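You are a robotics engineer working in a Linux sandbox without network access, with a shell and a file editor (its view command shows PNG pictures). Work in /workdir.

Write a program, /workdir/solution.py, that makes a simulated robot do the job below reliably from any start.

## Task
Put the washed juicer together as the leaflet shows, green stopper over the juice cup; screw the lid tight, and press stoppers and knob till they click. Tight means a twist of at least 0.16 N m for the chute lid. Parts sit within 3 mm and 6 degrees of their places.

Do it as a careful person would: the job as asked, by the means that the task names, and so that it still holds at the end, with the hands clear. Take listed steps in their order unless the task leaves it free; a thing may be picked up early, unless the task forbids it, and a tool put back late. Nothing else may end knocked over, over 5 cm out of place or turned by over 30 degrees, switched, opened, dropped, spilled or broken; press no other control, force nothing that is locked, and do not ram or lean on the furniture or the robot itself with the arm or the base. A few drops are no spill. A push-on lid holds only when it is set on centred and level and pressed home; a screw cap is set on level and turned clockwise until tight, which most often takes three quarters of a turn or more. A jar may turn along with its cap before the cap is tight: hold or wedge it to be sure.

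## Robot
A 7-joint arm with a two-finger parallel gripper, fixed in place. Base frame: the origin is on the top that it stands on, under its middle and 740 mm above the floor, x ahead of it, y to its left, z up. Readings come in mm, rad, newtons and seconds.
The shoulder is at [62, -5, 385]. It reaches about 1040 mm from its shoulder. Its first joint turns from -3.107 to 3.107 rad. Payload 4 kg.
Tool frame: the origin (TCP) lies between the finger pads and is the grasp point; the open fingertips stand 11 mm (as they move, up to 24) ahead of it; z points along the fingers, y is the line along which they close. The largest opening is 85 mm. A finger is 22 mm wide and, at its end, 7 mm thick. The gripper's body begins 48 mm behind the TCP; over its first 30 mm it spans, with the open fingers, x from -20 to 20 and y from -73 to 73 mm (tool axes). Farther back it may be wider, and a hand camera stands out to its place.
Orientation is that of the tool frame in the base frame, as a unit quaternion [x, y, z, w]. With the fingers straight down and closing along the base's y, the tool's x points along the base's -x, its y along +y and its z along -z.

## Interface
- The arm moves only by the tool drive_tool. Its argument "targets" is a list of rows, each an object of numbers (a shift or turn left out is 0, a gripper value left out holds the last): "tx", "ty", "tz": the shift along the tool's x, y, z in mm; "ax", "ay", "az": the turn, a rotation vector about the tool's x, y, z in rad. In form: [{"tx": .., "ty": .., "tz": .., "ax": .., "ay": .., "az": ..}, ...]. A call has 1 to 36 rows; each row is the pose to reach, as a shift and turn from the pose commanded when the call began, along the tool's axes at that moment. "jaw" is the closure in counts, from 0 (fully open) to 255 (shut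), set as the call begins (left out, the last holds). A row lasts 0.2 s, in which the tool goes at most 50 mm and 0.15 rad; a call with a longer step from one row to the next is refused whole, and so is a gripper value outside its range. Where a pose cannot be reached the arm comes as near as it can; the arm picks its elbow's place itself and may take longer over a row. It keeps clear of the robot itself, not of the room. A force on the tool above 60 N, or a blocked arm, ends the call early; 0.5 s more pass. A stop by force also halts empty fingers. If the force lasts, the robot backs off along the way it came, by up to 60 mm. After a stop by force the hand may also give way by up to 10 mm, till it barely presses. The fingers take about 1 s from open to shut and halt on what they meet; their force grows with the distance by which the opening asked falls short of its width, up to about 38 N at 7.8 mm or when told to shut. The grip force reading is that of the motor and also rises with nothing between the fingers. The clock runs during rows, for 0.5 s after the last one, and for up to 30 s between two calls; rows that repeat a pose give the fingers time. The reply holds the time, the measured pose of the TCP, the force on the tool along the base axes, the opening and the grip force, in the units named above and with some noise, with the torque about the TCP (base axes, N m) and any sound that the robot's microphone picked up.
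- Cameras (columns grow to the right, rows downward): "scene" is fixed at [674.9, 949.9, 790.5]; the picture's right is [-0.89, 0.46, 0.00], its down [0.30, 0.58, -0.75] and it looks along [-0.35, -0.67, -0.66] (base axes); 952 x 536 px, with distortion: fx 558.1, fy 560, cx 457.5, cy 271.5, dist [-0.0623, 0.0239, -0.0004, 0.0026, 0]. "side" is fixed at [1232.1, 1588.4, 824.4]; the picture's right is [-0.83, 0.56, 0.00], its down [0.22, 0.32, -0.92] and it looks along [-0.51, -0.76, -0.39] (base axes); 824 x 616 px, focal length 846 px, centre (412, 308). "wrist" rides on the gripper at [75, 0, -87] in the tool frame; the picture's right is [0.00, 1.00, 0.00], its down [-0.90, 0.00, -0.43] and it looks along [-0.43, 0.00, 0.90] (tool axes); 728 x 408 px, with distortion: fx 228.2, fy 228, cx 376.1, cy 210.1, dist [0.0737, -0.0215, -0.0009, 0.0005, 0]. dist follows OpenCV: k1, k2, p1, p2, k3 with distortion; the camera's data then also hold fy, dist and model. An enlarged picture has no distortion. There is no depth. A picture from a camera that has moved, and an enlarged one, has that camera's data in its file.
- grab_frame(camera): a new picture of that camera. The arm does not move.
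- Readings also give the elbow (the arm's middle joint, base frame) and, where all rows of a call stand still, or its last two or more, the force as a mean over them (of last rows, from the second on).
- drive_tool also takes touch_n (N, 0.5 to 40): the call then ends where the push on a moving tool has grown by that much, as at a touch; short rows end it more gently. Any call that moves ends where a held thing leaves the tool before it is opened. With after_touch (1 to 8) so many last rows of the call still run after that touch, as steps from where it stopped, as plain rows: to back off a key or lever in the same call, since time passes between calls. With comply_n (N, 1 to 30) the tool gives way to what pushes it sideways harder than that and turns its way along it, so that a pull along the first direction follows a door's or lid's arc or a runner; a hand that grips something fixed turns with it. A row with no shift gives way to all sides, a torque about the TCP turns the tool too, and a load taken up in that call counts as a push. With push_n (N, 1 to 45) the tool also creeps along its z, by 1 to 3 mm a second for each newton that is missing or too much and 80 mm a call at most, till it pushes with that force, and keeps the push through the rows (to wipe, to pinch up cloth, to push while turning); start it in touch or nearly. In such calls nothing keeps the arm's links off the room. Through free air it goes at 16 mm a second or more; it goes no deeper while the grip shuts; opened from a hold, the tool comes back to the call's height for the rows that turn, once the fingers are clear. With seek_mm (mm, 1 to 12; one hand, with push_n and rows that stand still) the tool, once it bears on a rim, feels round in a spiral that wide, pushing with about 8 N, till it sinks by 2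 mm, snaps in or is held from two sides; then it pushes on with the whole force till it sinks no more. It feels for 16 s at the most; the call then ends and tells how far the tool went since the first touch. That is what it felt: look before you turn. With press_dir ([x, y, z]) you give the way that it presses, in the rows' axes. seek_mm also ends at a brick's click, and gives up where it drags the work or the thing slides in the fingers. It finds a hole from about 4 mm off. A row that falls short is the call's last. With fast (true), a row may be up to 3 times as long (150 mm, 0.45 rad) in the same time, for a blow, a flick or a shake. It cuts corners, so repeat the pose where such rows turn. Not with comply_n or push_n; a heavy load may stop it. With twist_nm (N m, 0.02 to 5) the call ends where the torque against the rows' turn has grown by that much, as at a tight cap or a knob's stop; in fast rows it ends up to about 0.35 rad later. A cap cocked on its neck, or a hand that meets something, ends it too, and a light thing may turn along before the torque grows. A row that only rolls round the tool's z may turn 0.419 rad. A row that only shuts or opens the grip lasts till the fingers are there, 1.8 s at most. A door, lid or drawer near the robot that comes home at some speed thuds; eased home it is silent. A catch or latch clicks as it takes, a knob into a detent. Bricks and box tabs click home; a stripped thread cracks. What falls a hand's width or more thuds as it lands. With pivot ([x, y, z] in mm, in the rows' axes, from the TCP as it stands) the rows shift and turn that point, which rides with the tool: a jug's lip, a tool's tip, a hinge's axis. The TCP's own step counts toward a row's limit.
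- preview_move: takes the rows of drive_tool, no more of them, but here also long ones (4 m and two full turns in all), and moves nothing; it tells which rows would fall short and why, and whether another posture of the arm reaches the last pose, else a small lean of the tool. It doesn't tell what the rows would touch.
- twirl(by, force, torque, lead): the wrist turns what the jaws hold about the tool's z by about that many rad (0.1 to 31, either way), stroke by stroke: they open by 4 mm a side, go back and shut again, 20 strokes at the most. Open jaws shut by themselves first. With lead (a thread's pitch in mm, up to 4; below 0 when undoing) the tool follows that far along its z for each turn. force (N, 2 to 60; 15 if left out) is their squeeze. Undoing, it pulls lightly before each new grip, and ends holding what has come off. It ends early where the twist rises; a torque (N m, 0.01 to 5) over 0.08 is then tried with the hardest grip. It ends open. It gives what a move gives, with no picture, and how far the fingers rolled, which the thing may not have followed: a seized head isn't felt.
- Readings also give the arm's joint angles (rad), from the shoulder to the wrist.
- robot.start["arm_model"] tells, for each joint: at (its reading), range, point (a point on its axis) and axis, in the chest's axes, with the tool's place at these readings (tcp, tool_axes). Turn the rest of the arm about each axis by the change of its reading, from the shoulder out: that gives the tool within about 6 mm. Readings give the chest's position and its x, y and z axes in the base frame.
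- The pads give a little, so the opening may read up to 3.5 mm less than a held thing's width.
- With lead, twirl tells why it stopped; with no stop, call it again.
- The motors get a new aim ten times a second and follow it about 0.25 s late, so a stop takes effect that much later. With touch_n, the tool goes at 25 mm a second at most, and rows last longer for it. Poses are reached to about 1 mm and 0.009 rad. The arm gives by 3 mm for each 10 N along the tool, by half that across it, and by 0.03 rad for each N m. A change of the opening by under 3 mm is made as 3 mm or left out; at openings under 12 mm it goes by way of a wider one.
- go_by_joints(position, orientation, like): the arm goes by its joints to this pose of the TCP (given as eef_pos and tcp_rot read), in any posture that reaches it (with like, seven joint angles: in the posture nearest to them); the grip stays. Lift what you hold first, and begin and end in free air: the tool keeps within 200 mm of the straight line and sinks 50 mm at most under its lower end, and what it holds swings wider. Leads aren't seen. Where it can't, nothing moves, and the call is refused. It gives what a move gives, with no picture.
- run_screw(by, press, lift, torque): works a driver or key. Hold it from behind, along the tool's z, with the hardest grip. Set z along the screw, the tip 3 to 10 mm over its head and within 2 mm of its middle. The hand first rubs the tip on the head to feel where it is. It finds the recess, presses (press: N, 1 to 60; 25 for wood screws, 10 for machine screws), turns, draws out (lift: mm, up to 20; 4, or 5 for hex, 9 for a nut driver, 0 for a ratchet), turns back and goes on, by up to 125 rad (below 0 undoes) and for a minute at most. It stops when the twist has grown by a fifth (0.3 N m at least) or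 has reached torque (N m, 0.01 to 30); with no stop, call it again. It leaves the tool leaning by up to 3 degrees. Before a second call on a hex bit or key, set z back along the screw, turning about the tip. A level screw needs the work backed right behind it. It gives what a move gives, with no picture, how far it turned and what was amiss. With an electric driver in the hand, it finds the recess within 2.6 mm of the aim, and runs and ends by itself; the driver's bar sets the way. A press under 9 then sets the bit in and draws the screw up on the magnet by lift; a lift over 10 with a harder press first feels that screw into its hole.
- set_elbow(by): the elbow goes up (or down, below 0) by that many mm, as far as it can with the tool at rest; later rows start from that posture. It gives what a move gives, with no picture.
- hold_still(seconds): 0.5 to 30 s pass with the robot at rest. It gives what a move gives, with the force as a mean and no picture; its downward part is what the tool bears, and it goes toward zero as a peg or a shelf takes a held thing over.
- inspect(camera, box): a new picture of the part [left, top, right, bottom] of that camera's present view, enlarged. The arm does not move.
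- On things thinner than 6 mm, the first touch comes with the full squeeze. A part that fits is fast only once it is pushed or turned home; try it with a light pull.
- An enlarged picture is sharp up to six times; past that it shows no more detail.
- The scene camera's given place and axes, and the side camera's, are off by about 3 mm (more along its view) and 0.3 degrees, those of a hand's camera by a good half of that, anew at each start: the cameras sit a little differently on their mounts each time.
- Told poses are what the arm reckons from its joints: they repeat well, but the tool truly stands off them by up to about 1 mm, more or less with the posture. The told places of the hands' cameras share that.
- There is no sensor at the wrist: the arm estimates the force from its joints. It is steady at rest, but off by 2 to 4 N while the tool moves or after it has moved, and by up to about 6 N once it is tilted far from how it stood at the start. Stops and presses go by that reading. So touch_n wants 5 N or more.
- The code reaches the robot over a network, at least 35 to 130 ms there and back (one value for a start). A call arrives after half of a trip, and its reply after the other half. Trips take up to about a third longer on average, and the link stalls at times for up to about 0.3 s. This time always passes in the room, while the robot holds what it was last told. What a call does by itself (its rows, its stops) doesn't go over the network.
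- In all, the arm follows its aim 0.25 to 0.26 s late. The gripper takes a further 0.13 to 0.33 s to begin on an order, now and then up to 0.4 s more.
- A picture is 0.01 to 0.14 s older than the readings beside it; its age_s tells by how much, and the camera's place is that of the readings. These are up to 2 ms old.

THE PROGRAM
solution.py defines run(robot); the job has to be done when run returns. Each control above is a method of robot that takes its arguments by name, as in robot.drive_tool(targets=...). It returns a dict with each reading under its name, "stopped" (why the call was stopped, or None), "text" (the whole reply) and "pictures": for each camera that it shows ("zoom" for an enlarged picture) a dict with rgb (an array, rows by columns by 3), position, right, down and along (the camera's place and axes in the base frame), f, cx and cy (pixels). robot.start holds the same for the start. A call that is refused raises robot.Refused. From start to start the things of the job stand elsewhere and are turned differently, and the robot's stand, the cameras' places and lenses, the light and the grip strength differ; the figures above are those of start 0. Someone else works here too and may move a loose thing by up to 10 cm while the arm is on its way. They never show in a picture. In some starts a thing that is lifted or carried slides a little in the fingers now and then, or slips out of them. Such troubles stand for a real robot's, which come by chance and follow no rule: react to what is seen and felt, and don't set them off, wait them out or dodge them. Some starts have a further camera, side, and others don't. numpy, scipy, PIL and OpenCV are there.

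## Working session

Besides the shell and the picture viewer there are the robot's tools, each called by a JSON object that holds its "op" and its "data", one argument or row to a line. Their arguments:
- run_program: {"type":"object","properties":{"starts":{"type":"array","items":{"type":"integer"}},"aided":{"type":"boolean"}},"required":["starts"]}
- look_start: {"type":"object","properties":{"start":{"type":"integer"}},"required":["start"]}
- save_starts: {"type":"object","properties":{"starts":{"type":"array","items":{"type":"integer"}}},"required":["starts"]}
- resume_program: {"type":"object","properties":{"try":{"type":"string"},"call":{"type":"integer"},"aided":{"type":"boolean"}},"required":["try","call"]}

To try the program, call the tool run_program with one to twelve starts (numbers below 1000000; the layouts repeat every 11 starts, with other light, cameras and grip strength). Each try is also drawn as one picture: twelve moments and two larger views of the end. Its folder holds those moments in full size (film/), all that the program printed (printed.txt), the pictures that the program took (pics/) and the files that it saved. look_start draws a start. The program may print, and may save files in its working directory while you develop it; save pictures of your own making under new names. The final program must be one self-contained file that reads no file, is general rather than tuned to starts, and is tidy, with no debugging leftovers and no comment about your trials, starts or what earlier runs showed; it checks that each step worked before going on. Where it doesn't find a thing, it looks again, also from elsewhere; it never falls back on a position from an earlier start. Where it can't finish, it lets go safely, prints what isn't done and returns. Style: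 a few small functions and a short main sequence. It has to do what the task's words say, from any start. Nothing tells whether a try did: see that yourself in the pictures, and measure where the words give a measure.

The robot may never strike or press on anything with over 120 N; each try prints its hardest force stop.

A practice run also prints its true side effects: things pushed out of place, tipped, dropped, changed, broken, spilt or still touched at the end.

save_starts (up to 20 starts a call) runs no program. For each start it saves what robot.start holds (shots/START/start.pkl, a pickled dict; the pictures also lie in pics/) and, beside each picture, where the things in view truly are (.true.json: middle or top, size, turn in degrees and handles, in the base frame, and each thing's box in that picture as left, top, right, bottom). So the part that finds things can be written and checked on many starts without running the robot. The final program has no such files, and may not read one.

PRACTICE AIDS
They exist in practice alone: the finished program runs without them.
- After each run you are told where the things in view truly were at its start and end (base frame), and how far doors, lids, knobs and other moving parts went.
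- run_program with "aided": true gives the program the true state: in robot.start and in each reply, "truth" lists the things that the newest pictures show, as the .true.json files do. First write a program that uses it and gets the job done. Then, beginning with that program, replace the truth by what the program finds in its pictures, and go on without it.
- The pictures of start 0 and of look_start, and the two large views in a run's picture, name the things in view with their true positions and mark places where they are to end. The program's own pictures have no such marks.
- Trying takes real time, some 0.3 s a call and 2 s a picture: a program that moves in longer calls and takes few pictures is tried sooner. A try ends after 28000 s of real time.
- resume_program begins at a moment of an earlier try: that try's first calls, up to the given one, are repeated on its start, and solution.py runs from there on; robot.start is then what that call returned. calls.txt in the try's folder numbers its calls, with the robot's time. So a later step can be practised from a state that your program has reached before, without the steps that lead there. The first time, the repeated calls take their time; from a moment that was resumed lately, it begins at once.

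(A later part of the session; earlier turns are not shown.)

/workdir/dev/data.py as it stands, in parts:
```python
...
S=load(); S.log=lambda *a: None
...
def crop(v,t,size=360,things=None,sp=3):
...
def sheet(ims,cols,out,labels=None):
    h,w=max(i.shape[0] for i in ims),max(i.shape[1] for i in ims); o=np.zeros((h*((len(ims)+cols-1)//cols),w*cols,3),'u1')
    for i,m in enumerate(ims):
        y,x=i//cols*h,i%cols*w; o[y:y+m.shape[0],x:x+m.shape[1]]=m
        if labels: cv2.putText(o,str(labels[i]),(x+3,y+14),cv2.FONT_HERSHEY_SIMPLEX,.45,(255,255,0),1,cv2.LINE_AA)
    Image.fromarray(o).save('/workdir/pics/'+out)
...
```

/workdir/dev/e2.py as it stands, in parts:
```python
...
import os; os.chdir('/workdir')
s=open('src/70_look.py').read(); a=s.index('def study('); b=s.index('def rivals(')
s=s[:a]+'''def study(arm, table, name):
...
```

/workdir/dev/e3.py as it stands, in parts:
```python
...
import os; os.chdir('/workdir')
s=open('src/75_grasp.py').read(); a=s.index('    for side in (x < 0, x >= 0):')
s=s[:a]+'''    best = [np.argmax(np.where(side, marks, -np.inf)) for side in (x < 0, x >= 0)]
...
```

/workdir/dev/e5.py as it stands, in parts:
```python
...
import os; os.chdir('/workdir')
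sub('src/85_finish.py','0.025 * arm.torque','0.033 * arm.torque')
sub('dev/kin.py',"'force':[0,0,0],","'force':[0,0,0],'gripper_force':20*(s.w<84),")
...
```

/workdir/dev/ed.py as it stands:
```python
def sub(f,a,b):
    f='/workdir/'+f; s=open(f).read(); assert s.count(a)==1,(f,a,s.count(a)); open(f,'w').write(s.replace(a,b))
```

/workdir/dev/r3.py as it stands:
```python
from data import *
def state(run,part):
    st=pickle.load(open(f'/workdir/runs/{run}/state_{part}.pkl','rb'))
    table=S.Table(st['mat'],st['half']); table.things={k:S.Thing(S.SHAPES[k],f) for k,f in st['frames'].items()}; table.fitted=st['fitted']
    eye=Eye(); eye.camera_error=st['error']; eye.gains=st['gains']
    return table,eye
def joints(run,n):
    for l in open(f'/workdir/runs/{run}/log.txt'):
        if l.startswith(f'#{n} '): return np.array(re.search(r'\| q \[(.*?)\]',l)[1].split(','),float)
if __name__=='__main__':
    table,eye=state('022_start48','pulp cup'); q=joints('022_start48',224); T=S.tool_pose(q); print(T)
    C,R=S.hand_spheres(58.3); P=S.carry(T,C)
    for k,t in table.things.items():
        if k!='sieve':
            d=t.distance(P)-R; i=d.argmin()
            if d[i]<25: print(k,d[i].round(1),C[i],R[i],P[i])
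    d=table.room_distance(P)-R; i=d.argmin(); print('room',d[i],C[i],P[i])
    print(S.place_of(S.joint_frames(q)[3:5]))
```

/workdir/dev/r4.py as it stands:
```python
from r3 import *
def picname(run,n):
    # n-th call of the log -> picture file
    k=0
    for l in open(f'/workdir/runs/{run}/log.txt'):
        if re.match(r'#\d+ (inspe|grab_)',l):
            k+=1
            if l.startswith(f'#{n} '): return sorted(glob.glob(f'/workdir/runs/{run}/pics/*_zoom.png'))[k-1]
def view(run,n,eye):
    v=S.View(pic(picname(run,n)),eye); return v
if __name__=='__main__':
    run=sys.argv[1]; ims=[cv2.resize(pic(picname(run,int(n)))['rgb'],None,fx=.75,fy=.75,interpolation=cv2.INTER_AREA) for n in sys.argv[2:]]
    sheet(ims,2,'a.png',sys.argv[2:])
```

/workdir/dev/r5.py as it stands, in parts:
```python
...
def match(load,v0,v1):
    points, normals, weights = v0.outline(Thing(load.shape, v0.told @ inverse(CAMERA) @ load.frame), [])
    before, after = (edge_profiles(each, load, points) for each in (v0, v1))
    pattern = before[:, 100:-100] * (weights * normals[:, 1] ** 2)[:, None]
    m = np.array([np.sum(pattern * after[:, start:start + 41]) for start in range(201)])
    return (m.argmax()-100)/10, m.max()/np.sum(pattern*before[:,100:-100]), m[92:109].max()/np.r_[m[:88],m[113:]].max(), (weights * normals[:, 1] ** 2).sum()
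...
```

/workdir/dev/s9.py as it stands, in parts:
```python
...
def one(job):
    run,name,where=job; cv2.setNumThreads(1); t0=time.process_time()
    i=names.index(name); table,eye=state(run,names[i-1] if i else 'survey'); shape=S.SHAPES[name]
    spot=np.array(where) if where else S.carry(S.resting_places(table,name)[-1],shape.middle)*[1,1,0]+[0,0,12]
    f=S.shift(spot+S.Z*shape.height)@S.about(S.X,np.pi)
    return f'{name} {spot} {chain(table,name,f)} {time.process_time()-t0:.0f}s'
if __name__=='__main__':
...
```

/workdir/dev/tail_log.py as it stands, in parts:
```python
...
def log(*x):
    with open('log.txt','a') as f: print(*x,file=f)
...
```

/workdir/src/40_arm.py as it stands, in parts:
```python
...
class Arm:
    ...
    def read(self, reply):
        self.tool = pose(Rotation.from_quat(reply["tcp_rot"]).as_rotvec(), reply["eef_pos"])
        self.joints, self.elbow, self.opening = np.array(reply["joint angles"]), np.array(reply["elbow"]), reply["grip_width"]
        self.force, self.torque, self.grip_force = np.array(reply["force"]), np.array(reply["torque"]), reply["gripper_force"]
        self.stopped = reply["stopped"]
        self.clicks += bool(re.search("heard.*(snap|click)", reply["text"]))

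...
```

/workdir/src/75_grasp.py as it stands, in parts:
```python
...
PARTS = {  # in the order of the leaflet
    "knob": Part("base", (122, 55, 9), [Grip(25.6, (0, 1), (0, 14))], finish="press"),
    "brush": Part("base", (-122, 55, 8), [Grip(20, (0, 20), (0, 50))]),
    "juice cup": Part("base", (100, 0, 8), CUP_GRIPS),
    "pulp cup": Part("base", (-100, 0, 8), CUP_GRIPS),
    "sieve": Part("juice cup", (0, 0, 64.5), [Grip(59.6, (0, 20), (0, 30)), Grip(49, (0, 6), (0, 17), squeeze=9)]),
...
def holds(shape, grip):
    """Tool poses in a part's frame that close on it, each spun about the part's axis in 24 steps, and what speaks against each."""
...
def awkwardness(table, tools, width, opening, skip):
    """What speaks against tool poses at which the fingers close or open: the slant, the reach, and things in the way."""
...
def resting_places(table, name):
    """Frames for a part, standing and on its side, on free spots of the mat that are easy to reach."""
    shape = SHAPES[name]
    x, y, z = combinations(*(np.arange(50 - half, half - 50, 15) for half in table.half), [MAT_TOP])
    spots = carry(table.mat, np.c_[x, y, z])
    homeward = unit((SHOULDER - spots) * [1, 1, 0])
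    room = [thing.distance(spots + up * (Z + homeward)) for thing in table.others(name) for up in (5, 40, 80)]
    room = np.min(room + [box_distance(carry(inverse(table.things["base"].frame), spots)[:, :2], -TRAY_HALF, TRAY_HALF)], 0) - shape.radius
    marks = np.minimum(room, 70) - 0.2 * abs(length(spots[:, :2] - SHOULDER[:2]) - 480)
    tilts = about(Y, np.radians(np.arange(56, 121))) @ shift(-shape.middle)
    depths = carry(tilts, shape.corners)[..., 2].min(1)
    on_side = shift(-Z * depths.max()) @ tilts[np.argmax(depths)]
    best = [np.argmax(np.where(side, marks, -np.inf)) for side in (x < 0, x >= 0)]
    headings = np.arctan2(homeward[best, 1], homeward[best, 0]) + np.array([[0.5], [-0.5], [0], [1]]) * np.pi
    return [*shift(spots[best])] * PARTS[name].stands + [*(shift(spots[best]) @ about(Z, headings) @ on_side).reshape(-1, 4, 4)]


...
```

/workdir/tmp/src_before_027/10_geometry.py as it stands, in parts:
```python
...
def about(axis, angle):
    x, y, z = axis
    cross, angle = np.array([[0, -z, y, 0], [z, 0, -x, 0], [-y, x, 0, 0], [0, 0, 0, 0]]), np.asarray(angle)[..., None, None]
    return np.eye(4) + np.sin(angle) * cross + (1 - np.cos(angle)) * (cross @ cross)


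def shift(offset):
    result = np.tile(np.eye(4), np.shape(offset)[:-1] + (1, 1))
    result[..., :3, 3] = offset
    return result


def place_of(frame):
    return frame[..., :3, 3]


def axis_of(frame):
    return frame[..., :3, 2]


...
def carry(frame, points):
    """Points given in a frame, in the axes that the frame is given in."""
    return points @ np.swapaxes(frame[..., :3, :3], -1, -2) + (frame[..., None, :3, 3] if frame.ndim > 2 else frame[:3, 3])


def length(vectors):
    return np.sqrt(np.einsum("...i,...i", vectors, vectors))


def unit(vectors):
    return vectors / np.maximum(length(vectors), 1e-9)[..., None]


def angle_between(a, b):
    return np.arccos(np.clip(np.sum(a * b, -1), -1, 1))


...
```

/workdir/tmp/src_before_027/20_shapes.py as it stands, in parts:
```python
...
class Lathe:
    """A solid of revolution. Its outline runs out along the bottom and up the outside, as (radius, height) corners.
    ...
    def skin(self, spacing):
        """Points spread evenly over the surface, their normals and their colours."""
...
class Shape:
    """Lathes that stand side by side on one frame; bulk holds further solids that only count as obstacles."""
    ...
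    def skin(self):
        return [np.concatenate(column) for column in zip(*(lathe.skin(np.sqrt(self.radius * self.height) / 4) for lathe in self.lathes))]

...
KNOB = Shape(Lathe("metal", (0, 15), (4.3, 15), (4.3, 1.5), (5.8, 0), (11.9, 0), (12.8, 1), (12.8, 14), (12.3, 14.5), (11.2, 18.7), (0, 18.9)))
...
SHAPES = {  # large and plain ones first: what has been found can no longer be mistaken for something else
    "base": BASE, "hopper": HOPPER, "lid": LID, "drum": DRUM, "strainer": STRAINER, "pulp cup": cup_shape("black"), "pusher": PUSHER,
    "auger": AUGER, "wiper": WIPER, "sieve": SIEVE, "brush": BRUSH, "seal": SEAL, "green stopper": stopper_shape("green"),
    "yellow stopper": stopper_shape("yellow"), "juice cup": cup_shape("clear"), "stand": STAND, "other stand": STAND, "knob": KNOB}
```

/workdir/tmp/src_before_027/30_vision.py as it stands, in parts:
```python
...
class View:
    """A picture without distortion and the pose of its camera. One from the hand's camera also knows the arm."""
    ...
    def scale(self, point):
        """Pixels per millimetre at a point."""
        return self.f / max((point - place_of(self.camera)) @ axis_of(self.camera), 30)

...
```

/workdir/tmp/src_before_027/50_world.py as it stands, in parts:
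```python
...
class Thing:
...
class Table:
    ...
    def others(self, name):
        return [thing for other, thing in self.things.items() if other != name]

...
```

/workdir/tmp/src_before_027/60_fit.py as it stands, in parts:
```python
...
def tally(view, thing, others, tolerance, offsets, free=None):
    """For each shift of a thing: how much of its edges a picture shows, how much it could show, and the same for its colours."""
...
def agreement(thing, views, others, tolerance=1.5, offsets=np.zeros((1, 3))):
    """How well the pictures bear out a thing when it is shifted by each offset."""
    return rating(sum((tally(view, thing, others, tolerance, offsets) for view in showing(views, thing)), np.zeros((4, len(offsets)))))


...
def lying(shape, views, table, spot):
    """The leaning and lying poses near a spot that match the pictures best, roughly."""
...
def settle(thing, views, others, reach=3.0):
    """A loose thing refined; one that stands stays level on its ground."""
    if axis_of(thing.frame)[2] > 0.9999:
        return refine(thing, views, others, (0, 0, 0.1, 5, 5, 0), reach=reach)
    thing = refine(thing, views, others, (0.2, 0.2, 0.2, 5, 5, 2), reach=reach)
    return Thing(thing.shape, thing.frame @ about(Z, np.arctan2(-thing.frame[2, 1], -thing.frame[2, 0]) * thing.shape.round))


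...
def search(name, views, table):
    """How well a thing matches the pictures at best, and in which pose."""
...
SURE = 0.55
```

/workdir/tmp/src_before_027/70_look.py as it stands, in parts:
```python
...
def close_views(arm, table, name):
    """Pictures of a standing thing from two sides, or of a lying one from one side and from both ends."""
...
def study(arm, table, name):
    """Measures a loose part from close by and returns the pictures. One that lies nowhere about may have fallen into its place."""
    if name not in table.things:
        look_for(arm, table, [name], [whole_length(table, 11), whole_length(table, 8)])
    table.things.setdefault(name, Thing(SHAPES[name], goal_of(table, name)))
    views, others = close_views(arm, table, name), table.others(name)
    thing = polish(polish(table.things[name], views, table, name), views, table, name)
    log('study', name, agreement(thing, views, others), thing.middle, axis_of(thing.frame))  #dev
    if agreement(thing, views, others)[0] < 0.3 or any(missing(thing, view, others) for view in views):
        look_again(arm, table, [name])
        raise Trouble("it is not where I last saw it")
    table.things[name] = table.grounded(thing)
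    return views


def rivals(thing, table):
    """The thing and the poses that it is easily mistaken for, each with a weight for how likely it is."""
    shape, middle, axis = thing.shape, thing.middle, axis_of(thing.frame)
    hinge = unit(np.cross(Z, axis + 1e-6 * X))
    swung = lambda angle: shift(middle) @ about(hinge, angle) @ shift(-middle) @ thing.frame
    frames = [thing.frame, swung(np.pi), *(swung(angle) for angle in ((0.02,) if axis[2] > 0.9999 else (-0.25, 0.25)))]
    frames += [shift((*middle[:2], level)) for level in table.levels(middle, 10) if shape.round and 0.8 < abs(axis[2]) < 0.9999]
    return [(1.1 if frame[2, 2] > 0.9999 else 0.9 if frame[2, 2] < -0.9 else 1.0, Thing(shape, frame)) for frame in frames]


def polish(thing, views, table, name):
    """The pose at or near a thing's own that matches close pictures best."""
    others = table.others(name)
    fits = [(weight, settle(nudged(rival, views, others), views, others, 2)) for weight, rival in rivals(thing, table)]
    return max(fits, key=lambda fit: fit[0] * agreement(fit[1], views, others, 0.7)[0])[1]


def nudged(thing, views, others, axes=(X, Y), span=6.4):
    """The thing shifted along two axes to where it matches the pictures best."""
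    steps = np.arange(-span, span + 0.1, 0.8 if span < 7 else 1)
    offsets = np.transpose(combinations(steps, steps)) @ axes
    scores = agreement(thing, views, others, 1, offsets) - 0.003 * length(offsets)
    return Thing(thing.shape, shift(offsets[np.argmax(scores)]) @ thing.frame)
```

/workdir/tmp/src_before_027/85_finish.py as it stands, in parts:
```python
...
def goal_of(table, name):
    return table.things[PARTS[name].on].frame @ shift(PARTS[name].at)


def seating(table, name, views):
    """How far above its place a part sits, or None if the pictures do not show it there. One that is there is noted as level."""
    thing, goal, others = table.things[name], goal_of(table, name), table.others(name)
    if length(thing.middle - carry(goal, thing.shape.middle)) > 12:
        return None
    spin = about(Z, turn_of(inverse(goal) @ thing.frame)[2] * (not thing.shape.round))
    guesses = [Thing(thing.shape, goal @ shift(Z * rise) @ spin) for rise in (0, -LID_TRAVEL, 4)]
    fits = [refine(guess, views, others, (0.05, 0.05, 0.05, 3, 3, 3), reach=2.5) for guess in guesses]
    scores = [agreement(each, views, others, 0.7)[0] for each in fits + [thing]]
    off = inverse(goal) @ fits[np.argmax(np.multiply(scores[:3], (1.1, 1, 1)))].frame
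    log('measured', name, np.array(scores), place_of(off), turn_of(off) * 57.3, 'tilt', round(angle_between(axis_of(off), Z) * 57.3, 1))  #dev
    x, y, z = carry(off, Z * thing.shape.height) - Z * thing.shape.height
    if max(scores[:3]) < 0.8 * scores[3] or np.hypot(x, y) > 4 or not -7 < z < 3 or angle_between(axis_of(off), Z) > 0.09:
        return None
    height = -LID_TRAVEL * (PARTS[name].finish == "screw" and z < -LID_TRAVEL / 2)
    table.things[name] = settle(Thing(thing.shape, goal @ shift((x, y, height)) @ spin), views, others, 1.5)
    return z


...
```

```bash
cd /workdir/dev && cat > s10.py <<'E'
from r3 import *
name='yellow stopper'
table,eye=state('026_start75','drum'); shape=S.SHAPES[name]
allr=S.resting_places(table,name)
spot=S.carry(allr[-1],shape.middle)*[1,1,0]+[0,0,12]
f=S.shift(spot+S.Z*shape.height)@S.about(S.X,np.pi)
table.things[name]=S.Thing(shape,f)
for p in S.PARTS[name].grips:
  tools,cost=S.holds(shape,p)
  lean=(np.degrees(S.angle_between(S.axis_of(tools[:,0]),-S.Z))/11.25).round()*11.25
  pk=S.awkwardness(table,f@tools,p.width,p.opened,name).min(1)
  st=[S.awkwardness(table,r@tools,p.width,p.released,name).min(1) for r in allr[:4]]
  print('lean n cost pick | rests | sums')
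  for l in np.unique(lean): m=lean==l; print(l,m.sum(),np.array([cost[m].min(),pk[m].min()]),np.array([s[m].min() for s in st]),np.array([(cost+pk+s)[m].min() for s in st]))
print(allr[0])
E
export OMP_NUM_THREADS=1 OPENBLAS_NUM_THREADS=1; timeout 500 python3 s10.py
```

```text
lean n cost pick | rests | sums
0.0 36 [3.35  inf] [inf inf inf inf] [inf inf inf inf]
11.25 72 [3.51  inf] [ inf 5.87  inf  inf] [inf inf inf inf]
22.5 72 [3.67  inf] [inf inf inf  3.] [inf inf inf inf]
33.75 72 [3.85  inf] [2.11  inf  inf 2.08] [inf inf inf inf]
45.0 74 [4.04  inf] [1.38  inf 1.79 1.34] [inf inf inf inf]
56.25 76 [4.22  inf] [0.94 1.42 0.94 0.9 ] [inf inf inf inf]
67.5 78 [4.42  inf] [0.63 0.61 0.63 0.61] [inf inf inf inf]
78.75 78 [4.61  inf] [0.61 0.58 0.61 0.58] [inf inf inf inf]
90.0 70 [4.81  inf] [0.9  0.85 0.9  0.85] [inf inf inf inf]
101.25 80 [4.93  inf] [1.5  1.06 1.1  2.83] [inf inf inf inf]
112.5 86 [5.04  inf] [ inf 1.33 1.36 3.38] [inf inf inf inf]
123.75 84 [5.15 4.28] [inf 1.9 inf inf] [inf inf inf inf]
135.0 94 [5.24 2.92] [ inf 2.29  inf  inf] [inf inf inf inf]
146.25 92 [5.31 4.71] [inf inf inf inf] [inf inf inf inf]
157.5 94 [5.43 1.91] [inf inf inf inf] [inf inf inf inf]
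168.75 94 [5.57 1.06] [inf inf inf inf] [inf inf inf inf]
lean n cost pick | rests | sums
67.5 2 [4.77  inf] [1.69 1.66 1.69 1.66] [inf inf inf inf]
78.75 12 [4.61  inf] [1.71 1.69 1.71 1.69] [inf inf inf inf]
90.0 10 [4.81  inf] [inf inf inf inf] [inf inf inf inf]
101.25 10 [4.97  inf] [inf inf inf inf] [inf inf inf inf]
112.5 4 [5.   2.46] [inf inf inf inf] [inf inf inf inf]
123.75 2 [6.81 1.51] [inf inf inf inf] [inf inf inf inf]
135.0 8 [6.63 1.1 ] [inf inf inf inf] [inf inf inf inf]
146.25 12 [5.98 0.81] [inf inf inf inf] [inf inf inf inf]
157.5 22 [5.54 0.6 ] [inf inf inf inf] [inf inf inf inf]
168.75 22 [5.72 0.43] [inf inf inf inf] [inf inf inf inf]
[[ -0.06   0.98  -0.21 506.07]
 [ -0.29  -0.22  -0.93 -87.21]
 [ -0.96   0.     0.29  16.37]
 [  0.     0.     0.     1.  ]]
```

```bash
cd /workdir/dev && python3 - <<'E'
from ed import sub
sub('src/75_grasp.py','''    tilts = about(Y, np.radians(np.arange(56, 121))) @ shift(-shape.middle)
''','''    tilts = about(Y, np.radians(np.arange(56, 121))) @ shift(-Z * shape.skin[0][:, 2].mean())
''')
E
export OMP_NUM_THREADS=1 OPENBLAS_NUM_THREADS=1; timeout 500 python3 s10.py | tail -22; timeout 500 python3 s9.py; python3 - <<'E'
from r3 import *
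table,eye=state('026_start75','drum')
for n in S.PARTS: r=S.resting_places(table,n)[-1]; print(n,round(np.degrees(np.arccos(r[2,2]))),end='; ')
E
```

```text
101.25 80 [4.93  inf] [0.95 0.91 0.95 0.91] [inf inf inf inf]
112.5 86 [5.04  inf] [1.35 1.13 1.18 1.37] [inf inf inf inf]
123.75 84 [5.15 4.2 ] [ inf 1.74 1.77  inf] [inf inf inf inf]
135.0 94 [5.24 2.92] [ inf 2.9  2.92  inf] [inf inf inf inf]
146.25 92 [5.31 4.71] [inf inf inf inf] [inf inf inf inf]
157.5 94 [5.43 1.91] [inf inf inf inf] [inf inf inf inf]
168.75 94 [5.57 1.06] [inf inf inf inf] [inf inf inf inf]
lean n cost pick | rests | sums
67.5 2 [4.77  inf] [1.44 1.39 1.6  1.39] [inf inf inf inf]
78.75 12 [4.61  inf] [0.94 0.9  0.94 0.9 ] [inf inf inf inf]
90.0 10 [4.81  inf] [0.74 0.74 0.74 0.74] [inf inf inf inf]
101.25 10 [4.97  inf] [1.18 1.14 1.18 2.13] [inf inf inf inf]
112.5 4 [5.   2.26] [2.13 1.89 1.94  inf] [  inf 12.47 12.51   inf]
123.75 2 [6.81 1.47] [inf inf inf inf] [inf inf inf inf]
135.0 8 [6.63 1.1 ] [ inf 2.88  inf  inf] [ inf 10.7  inf  inf]
146.25 12 [5.98 0.81] [inf inf inf inf] [inf inf inf inf]
157.5 22 [5.54 0.6 ] [inf inf inf inf] [inf inf inf inf]
168.75 22 [5.72 0.43] [inf inf inf inf] [inf inf inf inf]
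[[ -0.     0.98  -0.22 506.77]
 [ -0.    -0.22  -0.98 -84.11]
 [ -1.     0.     0.    21.  ]
 [  0.     0.     0.     1.  ]]
yellow stopper [601 354   0] ['g1 l135 z-7 c21>90', 'g0 l90 z26 c10>goal'] 31s
yellow stopper [456.82 453.26  12.  ] ['g1 l135 z-7 c21>90', 'g0 l90 z26 c10>goal'] 20s
green stopper [ 551.3  -196.64   12.  ] ['g1 l135 z-7 c24>90', 'g0 l45 z32 c13>goal'] 40s
knob [ 553.91 -197.68   12.  ] ['g0 l124 z-7 c21>90', 'g0 l34 z27 c11>goal'] 13s
knob 90; brush 90; juice cup 89; pulp cup 89; sieve 66; drum 120; yellow stopper 90; green stopper 90; seal 90; wiper 90; strainer 89; auger 113; lid 117; hopper 58; pusher 86; 
```

```bash
cd /workdir/dev && cat > s7.py <<'E'
from r4 import *
import time
run='026_start66'; table,eye=state(run,'survey'); t=table.things['knob']; others=table.others('knob')
ns=[int(l.split()[0][1:]) for l in open(f'/workdir/runs/{run}/log.txt') if re.match(r'#\d+ inspe',l)][14:17]
vs=[view(run,n,eye) for n in ns]; t0=time.process_time(); t=S.polish(S.polish(t,vs,table,'knob'),vs,table,'knob'); print(t.middle,S.axis_of(t.frame),S.agreement(t,vs,others),S.agreement(t,vs,others,.7),time.process_time()-t0)
t0=time.process_time(); L=S.lying(t.shape,vs,table,t.middle); print(time.process_time()-t0)
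R=[]
for u in L:
    u=S.settle(S.nudged(u,vs,others),vs,others,2); print(u.middle,S.axis_of(u.frame),S.agreement(u,vs,others),S.agreement(u,vs,others,.7)); R.append(u)
u=max(R,key=lambda u:S.agreement(u,vs,others,.7)); u=S.polish(u,vs,table,'knob');  print(u.middle,S.axis_of(u.frame),S.agreement(u,vs,others),S.agreement(u,vs,others,.7))
sheet([crop(v,t,330,things=[]) for v in vs]+[crop(v,u,330) for v in vs],3,'a.png')
E
export OMP_NUM_THREADS=1 OPENBLAS_NUM_THREADS=1; timeout 500 python3 s7.py; grep -m3 TRUE ../runs/026_start66/log.txt | cut -c1-200; cat ../runs/02[1236]_start*/log.txt | grep '^study' | python3 -c "
import sys,re,collections
D=collections.defaultdict(list)
for l in sys.stdin:
    m=re.match(r'study (.*?) \[(.*?)\] \[(.*?)\] \[(.*?)\]',l); z=float(m[3].split()[2]); up=float(m[4].split()[2])
    D[m[1],'stand' if up>.98 else 'lie'].append(float(m[2]))
import numpy as np
for k in sorted(D): print(k,len(D[k]),np.percentile(D[k],[0,10,50,90]).round(2))"
```

```text
[546.33 -47.08  15.07] [-0.13  0.96  0.25] [0.47] [0.32] 2.088566951
3.4024192299999996
[548.67 -46.38  12.95] [-0.99 -0.16 -0.05] [0.54] [0.44]
[549.42 -46.31  13.08] [ 1.   -0.01 -0.03] [0.53] [0.42]
[550.92 -45.87  13.39] [ 0.99  0.14 -0.03] [0.54] [0.38]
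[549.04 -45.98  13.16] [-1.    0.02  0.  ] [0.55] [0.43]
[546.33 -47.96  13.02] [0.05 0.3  0.95] [0.43] [0.28]
[546.42 -48.27  14.48] [-0.04  0.85 -0.52] [0.48] [0.34]
[549.4  -46.13  13.14] [-0.99 -0.06 -0.09] [0.55] [0.46]
#32 inspe box=[316, 127, 437, 195]  TRUE [552.0, -45.0, 13.0] tilt 90 yaw 96.0
#35 inspe box=[315, 127, 436, 195]  TRUE [552.0, -45.0, 13.0] tilt 90 yaw 96.0
#38 inspe box=[316, 127, 437, 195]  TRUE [552.0, -45.0, 13.0] tilt 90 yaw 96.0
('auger', 'stand') 41 [0.43 0.49 0.6  0.68]
('brush', 'lie') 2 [0.55 0.55 0.56 0.57]
('brush', 'stand') 49 [0.04 0.44 0.55 0.61]
('drum', 'lie') 1 [0.18 0.18 0.18 0.18]
('drum', 'stand') 40 [0.19 0.59 0.7  0.74]
('green stopper', 'lie') 20 [0.62 0.7  0.73 0.76]
('green stopper', 'stand') 20 [0.58 0.66 0.74 0.75]
('hopper', 'stand') 27 [0.71 0.74 0.78 0.83]
('juice cup', 'stand') 39 [0.35 0.41 0.61 0.81]
('knob', 'lie') 15 [0.42 0.44 0.46 0.58]
('knob', 'stand') 64 [0.42 0.51 0.58 0.66]
('lid', 'stand') 39 [0.62 0.65 0.69 0.73]
('pulp cup', 'lie') 29 [0.77 0.83 0.84 0.85]
('pulp cup', 'stand') 31 [0.66 0.74 0.77 0.79]
('pusher', 'lie') 6 [0.69 0.7  0.74 0.76]
('pusher', 'stand') 24 [0.51 0.56 0.68 0.73]
('seal', 'lie') 10 [0.43 0.48 0.55 0.6 ]
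('seal', 'stand') 32 [0.01 0.48 0.56 0.62]
('sieve', 'lie') 11 [0.7  0.71 0.75 0.77]
('sieve', 'stand') 33 [0.34 0.69 0.72 0.75]
('strainer', 'lie') 1 [0.73 0.73 0.73 0.73]
('strainer', 'stand') 27 [0.45 0.47 0.56 0.74]
('wiper', 'lie') 8 [0.64 0.64 0.66 0.66]
('wiper', 'stand') 31 [0.04 0.66 0.72 0.77]
('yellow stopper', 'lie') 34 [0.14 0.59 0.67 0.7 ]
('yellow stopper', 'stand') 15 [0.58 0.6  0.67 0.7 ]
```

View /workdir/pics/a.png

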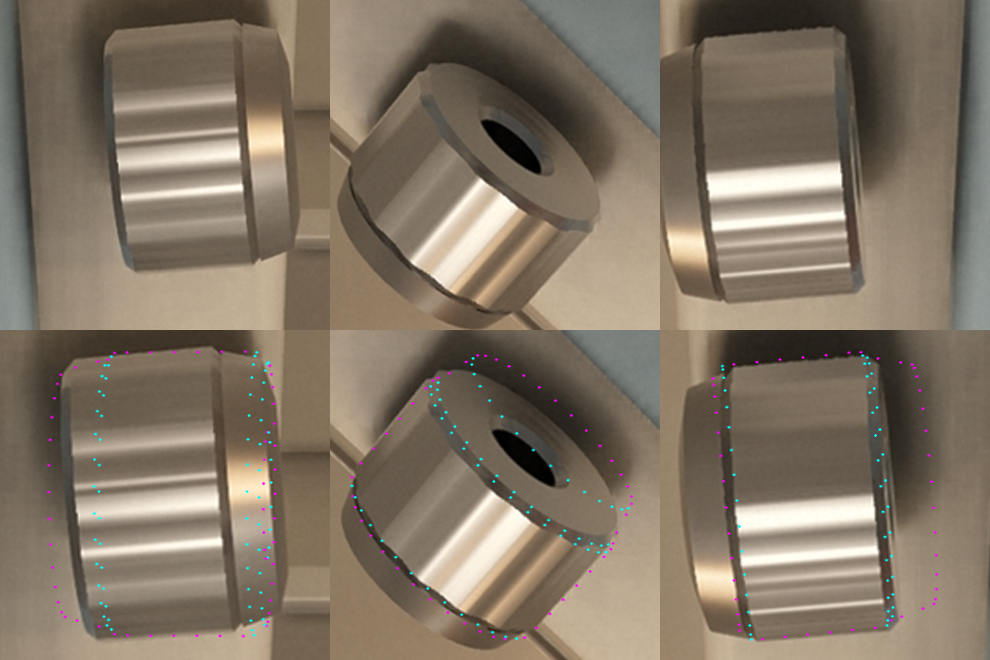

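```bash
cd /workdir/dev && cat > s7.py <<'E'
from r4 import *
import time
run='026_start66'; table,eye=state(run,'survey'); t=table.things['knob']; others=table.others('knob')
ns=[int(l.split()[0][1:]) for l in open(f'/workdir/runs/{run}/log.txt') if re.match(r'#\d+ inspe',l)][14:17]
vs=[view(run,n,eye) for n in ns]
u=S.Thing(S.KNOB,S.shift((552,-45,12.8))@S.about(S.Z,.1)@S.about(S.Y,np.pi/2)@S.shift(-S.KNOB.middle))
u=S.settle(u,vs,others,1.5); print(u.middle,S.axis_of(u.frame),S.agreement(u,vs,others),S.agreement(u,vs,others,.7))
for v in vs: print(S.tally(v,u,others,.7,np.zeros((1,3))).ravel())
def edges(v):
    w=S.View.__new__(S.View); w.__dict__.update(v.__dict__); d=np.min(np.split(v.edge_distances,8),0); w.rgb=v.rgb.copy(); w.rgb[d==0]=(0,255,0); return w
sheet([crop(v,u,400) for v in vs]+[crop(edges(v),u,400) for v in vs],3,'a.png')
E
export OMP_NUM_THREADS=1 OPENBLAS_NUM_THREADS=1; timeout 500 python3 s7.py
```

```text
[552.24 -45.85  13.44] [0.99 0.12 0.04] [0.58] [0.51]
[23.42 42.3  24.25 45.83]
[43.32 49.63 25.82 61.51]
[41.69 46.48 25.21 44.63]
```

View /workdir/pics/a.png

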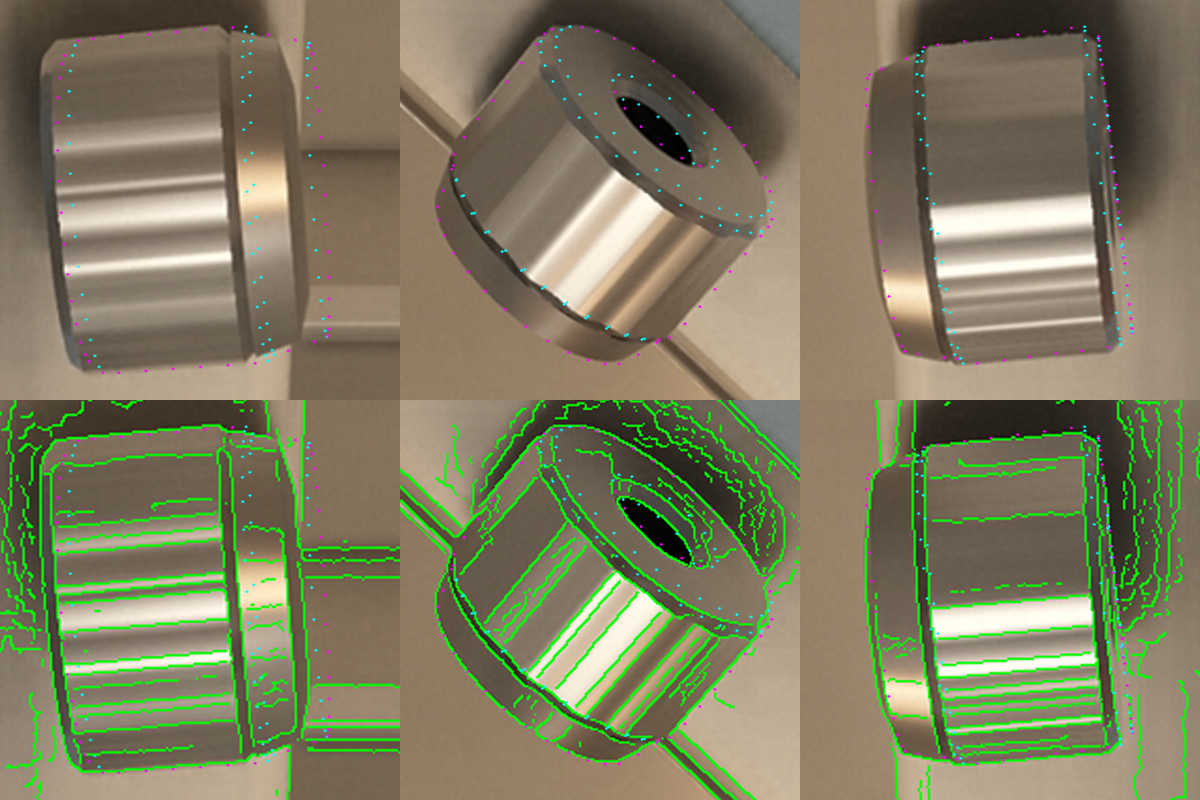

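```bash
cd /workdir/dev && cat > s7.py <<'E'
from r4 import *
import time
run='026_start66'; table,eye=state(run,'survey'); t=table.things['knob']; others=table.others('knob')
ns=[int(l.split()[0][1:]) for l in open(f'/workdir/runs/{run}/log.txt') if re.match(r'#\d+ inspe',l)][14:17]
vs=[view(run,n,eye) for n in ns]
u=S.Thing(S.KNOB,S.shift((549.4,-46.13,13.14))@S.about(S.Z,.06+np.pi)@S.about(S.Y,np.pi/2+.09)@S.shift(-S.KNOB.middle))
for w,r in S.rivals(u,table):
    n=S.nudged(r,vs,others); f=S.settle(n,vs,others,2); g=S.settle(S.nudged(f,vs,others),vs,others,2)
    print(r.middle,S.axis_of(r.frame),'|',n.middle,'|',f.middle,S.axis_of(f.frame),S.agreement(f,vs,others,.7),'|',g.middle,S.agreement(g,vs,others,.7))
r=S.Thing(S.KNOB,S.shift((552.24,-45.85,13.))@S.about(S.Z,.12)@S.about(S.Y,np.pi/2)@S.shift(-S.KNOB.middle))
off=np.outer(np.arange(-5,5,.5),S.axis_of(r.frame))
for tol in (.7,1,1.5): print(S.agreement(r,vs,others,tol,off))
for v in vs: print(S.agreement(r,[v],others,.7,off), S.place_of(v.camera)-r.middle, v.scale(r.middle))
E
export OMP_NUM_THREADS=1 OPENBLAS_NUM_THREADS=1; timeout 500 python3 s7.py; grep '^cam' ../runs/026_start*/log.txt | cut -c1-200
```

```text
[549.4  -46.13  13.14] [-0.99 -0.06 -0.09] | [549.4  -46.13  13.14] | [549.41 -46.03  13.24] [-1.   -0.04 -0.08] [0.47] | [549.43 -46.02  13.23] [0.47]
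[549.4  -46.13  13.14] [0.99 0.06 0.09] | [549.4  -46.13  13.14] | [549.58 -46.23  13.17] [ 1.  0. -0.] [0.42] | [549.39 -46.29  13.13] [0.42]
[549.4  -46.13  13.14] [-0.99 -0.06  0.16] | [547.8  -46.13  13.14] | [548.12 -46.21  13.18] [-1.   -0.06  0.06] [0.42] | [548.64 -46.08  13.19] [0.43]
[549.4  -46.13  13.14] [-0.94 -0.06 -0.33] | [551.   -46.13  13.14] | [550.67 -46.02  12.94] [-0.96 -0.02 -0.27] [0.37] | [550.29 -46.07  12.97] [0.38]
[0.3  0.38 0.38 0.39 0.38 0.36 0.37 0.37 0.34 0.43 0.49 0.46 0.37 0.31 0.29 0.29 0.26 0.2  0.2  0.2 ]
[0.37 0.42 0.43 0.43 0.44 0.41 0.42 0.42 0.44 0.51 0.55 0.51 0.44 0.36 0.34 0.33 0.3  0.25 0.22 0.21]
[0.45 0.48 0.48 0.49 0.49 0.48 0.49 0.5  0.54 0.57 0.59 0.57 0.5  0.45 0.4  0.37 0.35 0.3  0.27 0.24]
[0.22 0.28 0.3  0.33 0.39 0.45 0.51 0.54 0.49 0.47 0.34 0.21 0.21 0.21 0.21 0.21 0.21 0.19 0.18 0.15] [ -3.16 131.16 192.4 ] 6.0598665633019015
[0.23 0.3  0.32 0.33 0.34 0.32 0.28 0.27 0.24 0.33 0.47 0.48 0.33 0.23 0.24 0.27 0.27 0.2  0.22 0.22] [-82.91 -46.9  215.07] 5.98344443396846
[0.32 0.4  0.37 0.35 0.26 0.2  0.22 0.21 0.2  0.35 0.44 0.46 0.39 0.35 0.3  0.25 0.19 0.14 0.13 0.13] [  -3.01 -133.06  193.  ] 6.012379472358277
../runs/026_start65/log.txt:cam [ 0.13 -0.05  1.67] [ 2.46 -2.83  1.39] [0.63 0.69 0.76] mat [449.94 179.62] [ -0.31 -50.58 -12.  ]
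../runs/026_start66/log.txt:cam [-0.43 -0.02 -2.48] [2.05 4.29 1.41] [1.03 1.12 1.25] mat [448.82 178.76] [ -0.11 -50.11 -12.  ]
../runs/026_start67/log.txt:cam [0.66 1.91 0.45] [ 1.56 -1.19  3.3 ] [1.17 1.13 1.08] mat [450.02 179.08] [ -0.89 -50.08 -12.  ]
../runs/026_start68/log.txt:cam [-0.56  0.81 -0.79] [ 2.6   3.19 -2.25] [1.05 1.09 1.16] mat [449.25 178.88] [ -1.08 -49.49 -12.  ]
../runs/026_start71/log.txt:cam [-0.74 -0.82  0.65] [ 1.9  -1.07  0.35] [1.3  1.26 1.24] mat [448.88 178.97] [  1.48  49.89 -12.  ]
../runs/026_start73/log.txt:cam [-1.51  0.06  3.88] [0.63 1.18 0.9 ] [1.16 1.14 1.08] mat [449.91 178.9 ] [ -0.45 -50.16 -12.  ]
../runs/026_start74/log.txt:cam [ 0.55 -0.19 -0.46] [ 3.35 -0.32  0.39] [1.17 1.16 1.11] mat [449.5  179.04] [ -0.8  -49.75 -12.  ]
../runs/026_start75/log.txt:cam [-1.7  -1.06 -2.36] [-1.64  1.45  1.34] [0.97 1.02 1.09] mat [450.72 179.08] [ -1.13 -50.62 -12.  ]
```

```bash
cd /workdir/dev && python3 - <<'E'
from ed import sub
sub('src/70_look.py','''    views, others = close_views(arm, table, name), table.others(name)
    thing = polish(polish(table.things[name], views, table, name), views, table, name)
    log(''','''    views, others = close_views(arm, table, name), table.others(name)
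    thing = measure(table, name, views)
    if abs(axis_of(thing.frame) @ axis_of(table.things[name].frame)) < 0.8:
        table.things[name] = thing
        views = close_views(arm, table, name)
        thing = measure(table, name, views)
    log(''')
sub('src/70_look.py','''def rivals(thing, table):''','''def measure(table, name, views):
    """A part's pose in close pictures. Where the match is doubtful, every other way that it could lie there is tried."""
    others = table.others(name)
    thing = polish(rivals(table.things[name], table), views, others)
    if agreement(thing, views, others)[0] < SURE and thing.shape.round and not near_goal(table, name):
        thing = polish([thing] + lying(thing.shape, views, table, thing.middle), views, others)
    return polish(rivals(thing, table), views, others)


def rivals(thing, table):''')
sub('src/70_look.py','''    """The thing and the poses that it is easily mistaken for, each with a weight for how likely it is."""''','''    """The thing and the poses that it is easily mistaken for."""''')
sub('src/70_look.py','''    return [(1.1 if frame[2, 2] > 0.9999 else 0.9 if frame[2, 2] < -0.9 else 1.0, Thing(shape, frame)) for frame in frames]


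def polish(thing, views, table, name):
    """The pose at or near a thing's own that matches close pictures best."""
    others = table.others(name)
    fits = [(weight, settle(nudged(rival, views, others), views, others, 2)) for weight, rival in rivals(thing, table)]
    return max(fits, key=lambda fit: fit[0] * agreement(fit[1], views, others, 0.7)[0])[1]
''','''    return [Thing(shape, frame) for frame in frames]


def polish(guesses, views, others):
    """Of the poses near these guesses the one that matches close pictures best. Standing counts as likelier than lying."""
    def mark(thing):
        upward = thing.frame[2, 2]
        return agreement(thing, views, others, 0.7)[0] * (1.1 if upward > 0.9999 else 0.9 if upward < -0.9 else 1)

    starts = [Thing(thing.shape, thing.frame @ shift(Z * along)) for thing in (nudged(guess, views, others) for guess in guesses)
              for along in ((0, -2.5, 2.5) if abs(thing.frame[2, 2]) < 0.7 else (0,))]
    return max((settle(start, views, others, 2) for start in starts), key=mark)
''')
sub('src/85_finish.py','''def seating(table, name, views):
    """How far above its place a part sits, or None if the pictures do not show it there. One that is there is noted as level."""
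    thing, goal, others = table.things[name], goal_of(table, name), table.others(name)
    if length(thing.middle - carry(goal, thing.shape.middle)) > 12:
        return None
''','''def near_goal(table, name):
    return length(table.things[name].middle - carry(goal_of(table, name), SHAPES[name].middle)) < 12


def seating(table, name, views):
    """How far above its place a part sits, or None if the pictures do not show it there. One that is there is noted as level."""
    thing, goal, others = table.things[name], goal_of(table, name), table.others(name)
    if not near_goal(table, name):
        return None
''')
E
cat > s11.py <<'E'
# first study of every non-upright or metal part in logged runs, from right and wrong guesses
from r4 import *
import time
from multiprocessing import Pool
names=list(S.PARTS)
def cases():
    for f in sorted(glob.glob('/workdir/runs/02[1236]_start*/log.txt')):
        run=f.split('/')[-2]; L=open(f).read().split('\n'); 
        for i,l in enumerate(L):
            if l.startswith('====='):
                name=l[6:]; ns=[]; true=None
                for m in L[i+1:]:
                    if re.match(r'#\d+ inspe',m):
                        ns.append(int(m.split()[0][1:])); k=re.search(r'TRUE \[(.*?)\] tilt (\d+)',m); true=(np.array(k[1].split(','),float),int(k[2])) if k else true
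                    if m.startswith('study'):
                        k=re.match(r'study (.*?) \[(.*?)\] \[(.*?)\] \[(.*?)\]',m)
                        if true and len(ns)<4 and (true[1]>5 or name in('knob','seal')): yield run,name,ns,true,np.array(k[4].split(),float)
                        break
def one(c):
    run,name,ns,true,ax=c; cv2.setNumThreads(1); i=names.index(name); table,eye=state(run,names[i-1] if i else 'survey')
    vs=[view(run,n,eye) for n in ns]; out=[]; t0=time.process_time(); t=table.things[name]
    for turn in (0,np.pi/2) if true[1]>45 and name in('knob','seal') else (0,):
        table.things[name]=S.Thing(t.shape,S.shift(t.middle)@S.about(S.Z,turn)@S.shift(-t.middle)@t.frame)
        u=S.measure(table,name,vs); out.append(f'e {(u.middle-true[0]).round(1)} ang {np.degrees(S.angle_between(S.axis_of(u.frame),S.unit(ax))):.0f} sc {S.agreement(u,vs,table.others(name))[0]:.2f}')
    return f'{run} {name} tilt {true[1]} '+' | '.join(out)+f' {time.process_time()-t0:.0f}s'
if __name__=='__main__':
    with Pool(2) as p:
        for o in p.imap(one,[c for c in cases() if not sys.argv[1:] or c[1] in sys.argv[1:]]): print(o,flush=True)
E
export OMP_NUM_THREADS=1 OPENBLAS_NUM_THREADS=1; timeout 570 python3 s11.py knob seal sieve strainer pusher
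```

```text
021_start33 knob tilt 90 e [-0.5  0.2 -0.6] ang 0 sc 0.66 | e [-0.5  0.2 -0.6] ang 0 sc 0.66 18s
021_start33 seal tilt 0 e [-0.5  0.2  0. ] ang 0 sc 0.57 2s
021_start33 pusher tilt 86 e [-0.7 -0.6  0.3] ang 0 sc 0.70 6s
021_start34 knob tilt 0 e [-0.5 -0.5 -0.6] ang 0 sc 0.67 1s
021_start42 knob tilt 0 e [-1.   0.3 -0.2] ang 5 sc 0.44 6s
021_start43 knob tilt 0 e [ 1.1  1.2 -0.6] ang 0 sc 0.59 2s
021_start43 seal tilt 90 e [ 1.3 -0.1  0.1] ang 0 sc 0.43 | e [ 1.3 -0.1  0.1] ang 0 sc 0.43 32s
021_start43 pusher tilt 86 e [0.9 1.4 0.2] ang 0 sc 0.69 6s
022_start13 knob tilt 0 e [ 0.2 -0.5 -0.6] ang 0 sc 0.67 2s
022_start13 sieve tilt 19 e [ 0.2 -0.7 -0.1] ang 0 sc 0.71 3s
022_start13 seal tilt 0 e [ 0.3 -0.7 -0.2] ang 0 sc 0.57 2s
022_start45 knob tilt 0 e [ 0.6 -0.5 -0.2] ang 1 sc 0.66 1s
022_start45 sieve tilt 28 e [0.1 1.1 0.8] ang 0 sc 0.71 3s
022_start45 seal tilt 0 e [ 0.9 -0.3  1.4] ang 0 sc 0.58 3s
022_start47 knob tilt 0 e [ 0.2 -0.6 -0.6] ang 0 sc 0.66 2s
022_start47 sieve tilt 21 e [ 0.2 -0.  -0.1] ang 0 sc 0.75 2s
022_start47 seal tilt 0 e [ 0.2 -0.4 -0.4] ang 0 sc 0.61 2s
022_start48 knob tilt 0 e [-0.4 -1.5 -0.6] ang 0 sc 0.64 2s
022_start48 sieve tilt 66 e [ 1.  -0.9 -0.1] ang 0 sc 0.76 8s
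022_start51 knob tilt 35 e [ 0.8  0.  -0.7] ang 0 sc 0.59 2s
022_start51 seal tilt 90 e [0.7 0.3 0.1] ang 0 sc 0.53 | e [0.7 0.2 0.1] ang 0 sc 0.53 27s
022_start53 knob tilt 0 e [-1.3 -0.2 -1.1] ang 0 sc 0.63 2s
022_start53 seal tilt 0 e [-0.5  1.1 -0.2] ang 0 sc 0.59 1s
022_start53 strainer tilt 14 e [0.3 1.7 0.2] ang 0 sc 0.73 2s
023_start58 knob tilt 0 e [-0.5  1.  -1.4] ang 0 sc 0.66 1s
023_start58 sieve tilt 21 e [-1.   1.2 -0.8] ang 0 sc 0.77 2s
023_start58 seal tilt 0 e [-0.3  1.  -0.5] ang 0 sc 0.61 1s
023_start59 knob tilt 0 e [-0.4 -1.2 -2.4] ang 0 sc 0.66 1s
023_start59 sieve tilt 66 e [ 0.7 -0.9 -1.8] ang 0 sc 0.73 5s
023_start59 seal tilt 90 e [ 0.  -0.7 -1. ] ang 0 sc 0.54 | e [ 0.  -0.7 -1. ] ang 0 sc 0.54 27s
023_start60 knob tilt 0 e [ 0.1 -0.  -1.2] ang 1 sc 0.63 1s
023_start61 knob tilt 0 e [-0.2  0.9 -0.6] ang 1 sc 0.64 1s
023_start61 sieve tilt 23 e [-0.9  0.8 -0.2] ang 1 sc 0.76 6s
023_start61 seal tilt 0 e [ 0.1  0.2 -0.1] ang 0 sc 0.63 1s
023_start63 knob tilt 0 e [-0.7 -0.1 -0.6] ang 0 sc 0.63 1s
023_start63 seal tilt 0 e [-0.6  0.3  1.3] ang 3 sc 0.53 5s
026_start65 knob tilt 0 e [-0.7  0.6 -0.6] ang 0 sc 0.65 1s
026_start65 seal tilt 90 e [-0.6  0.3  0.2] ang 0 sc 0.62 | e [-0.6  0.3  0.2] ang 0 sc 0.62 18s
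026_start65 pusher tilt 86 e [-0.5 -0.  -0.3] ang 0 sc 0.73 4s
026_start66 knob tilt 90 e [ 0.2 -0.9  0.5] ang 90 sc 0.58 | e [ 0.2 -0.9  0.5] ang 91 sc 0.58 14s
026_start67 knob tilt 0 e [-0.3  0.1 -0.6] ang 0 sc 0.64 1s
026_start67 sieve tilt 28 e [0.8 0.5 0.1] ang 0 sc 0.76 2s
026_start67 seal tilt 0 e [-0.1  0.1  0. ] ang 0 sc 0.59 1s
026_start68 knob tilt 0 e [-0.3 -0.6 -0.6] ang 0 sc 0.67 1s
026_start68 sieve tilt 19 e [-0.4 -0.6  0.1] ang 0 sc 0.70 3s
026_start68 seal tilt 0 e [-0.3 -0.6  0. ] ang 0 sc 0.58 1s
026_start71 knob tilt 0 e [ 0.6 -1.6 -0.5] ang 0 sc 0.56 2s
026_start73 knob tilt 35 e [-0.1  0.  -0.8] ang 0 sc 0.57 2s
026_start73 seal tilt 90 e [ 0.1  0.2 -0.3] ang 0 sc 0.55 | e [ 0.1  0.2 -0.3] ang 0 sc 0.55 16s
026_start74 knob tilt 0 e [ 0.3  0.4 -1.5] ang 0 sc 0.69 2s
026_start75 knob tilt 0 e [ 1.8  0.3 -0.8] ang 0 sc 0.64 2s
```

```bash
cd /workdir/dev && cat > s12.py <<'E'
from s11 import *
K2=S.Shape(S.Lathe("black",(0, 15), (4.3, 15), (4.3, 1.5),"metal", (5.8, 0), (11.9, 0), (12.8, 1), (12.8, 14), (12.3, 14.5), (11.2, 18.7), (0, 18.9)))
for c in cases():
    run,name,ns,true,ax=c
    if name=='knob' and true[1]>20:
        table,eye=state(run,'survey'); vs=[view(run,n,eye) for n in ns]; o=table.others(name); u=S.measure(table,name,vs)
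        for K in (S.KNOB,K2):
            R=S.rivals(S.Thing(K,u.frame),table); print(run,[ (round(S.agreement(p,vs,o,.7)[0],3),S.axis_of(p.frame).round(1).tolist()) for p in (S.polish([r],vs,o) for r in R[:2])])
E
export OMP_NUM_THREADS=1 OPENBLAS_NUM_THREADS=1; timeout 570 python3 s12.py
```

```text
021_start33 [(np.float64(0.622), [1.0, 0.1, 0.0]), (np.float64(0.44), [-1.0, -0.1, 0.0])]
021_start33 [(np.float64(0.631), [1.0, 0.1, 0.0]), (np.float64(0.429), [-1.0, -0.1, 0.0])]
022_start51 [(np.float64(0.55), [0.4, -0.4, 0.8]), (np.float64(0.376), [-0.3, 0.4, -0.9])]
022_start51 [(np.float64(0.55), [0.4, -0.4, 0.8]), (np.float64(0.352), [-0.3, 0.4, -0.9])]
026_start66 [(np.float64(0.509), [1.0, 0.1, 0.0]), (np.float64(0.471), [-1.0, -0.1, -0.1])]
026_start66 [(np.float64(0.516), [1.0, 0.1, 0.0]), (np.float64(0.471), [-1.0, -0.1, -0.1])]
026_start73 [(np.float64(0.537), [0.4, -0.4, 0.8]), (np.float64(0.384), [-0.3, 0.4, -0.8])]
026_start73 [(np.float64(0.537), [0.4, -0.4, 0.8]), (np.float64(0.359), [-0.3, 0.4, -0.8])]
```

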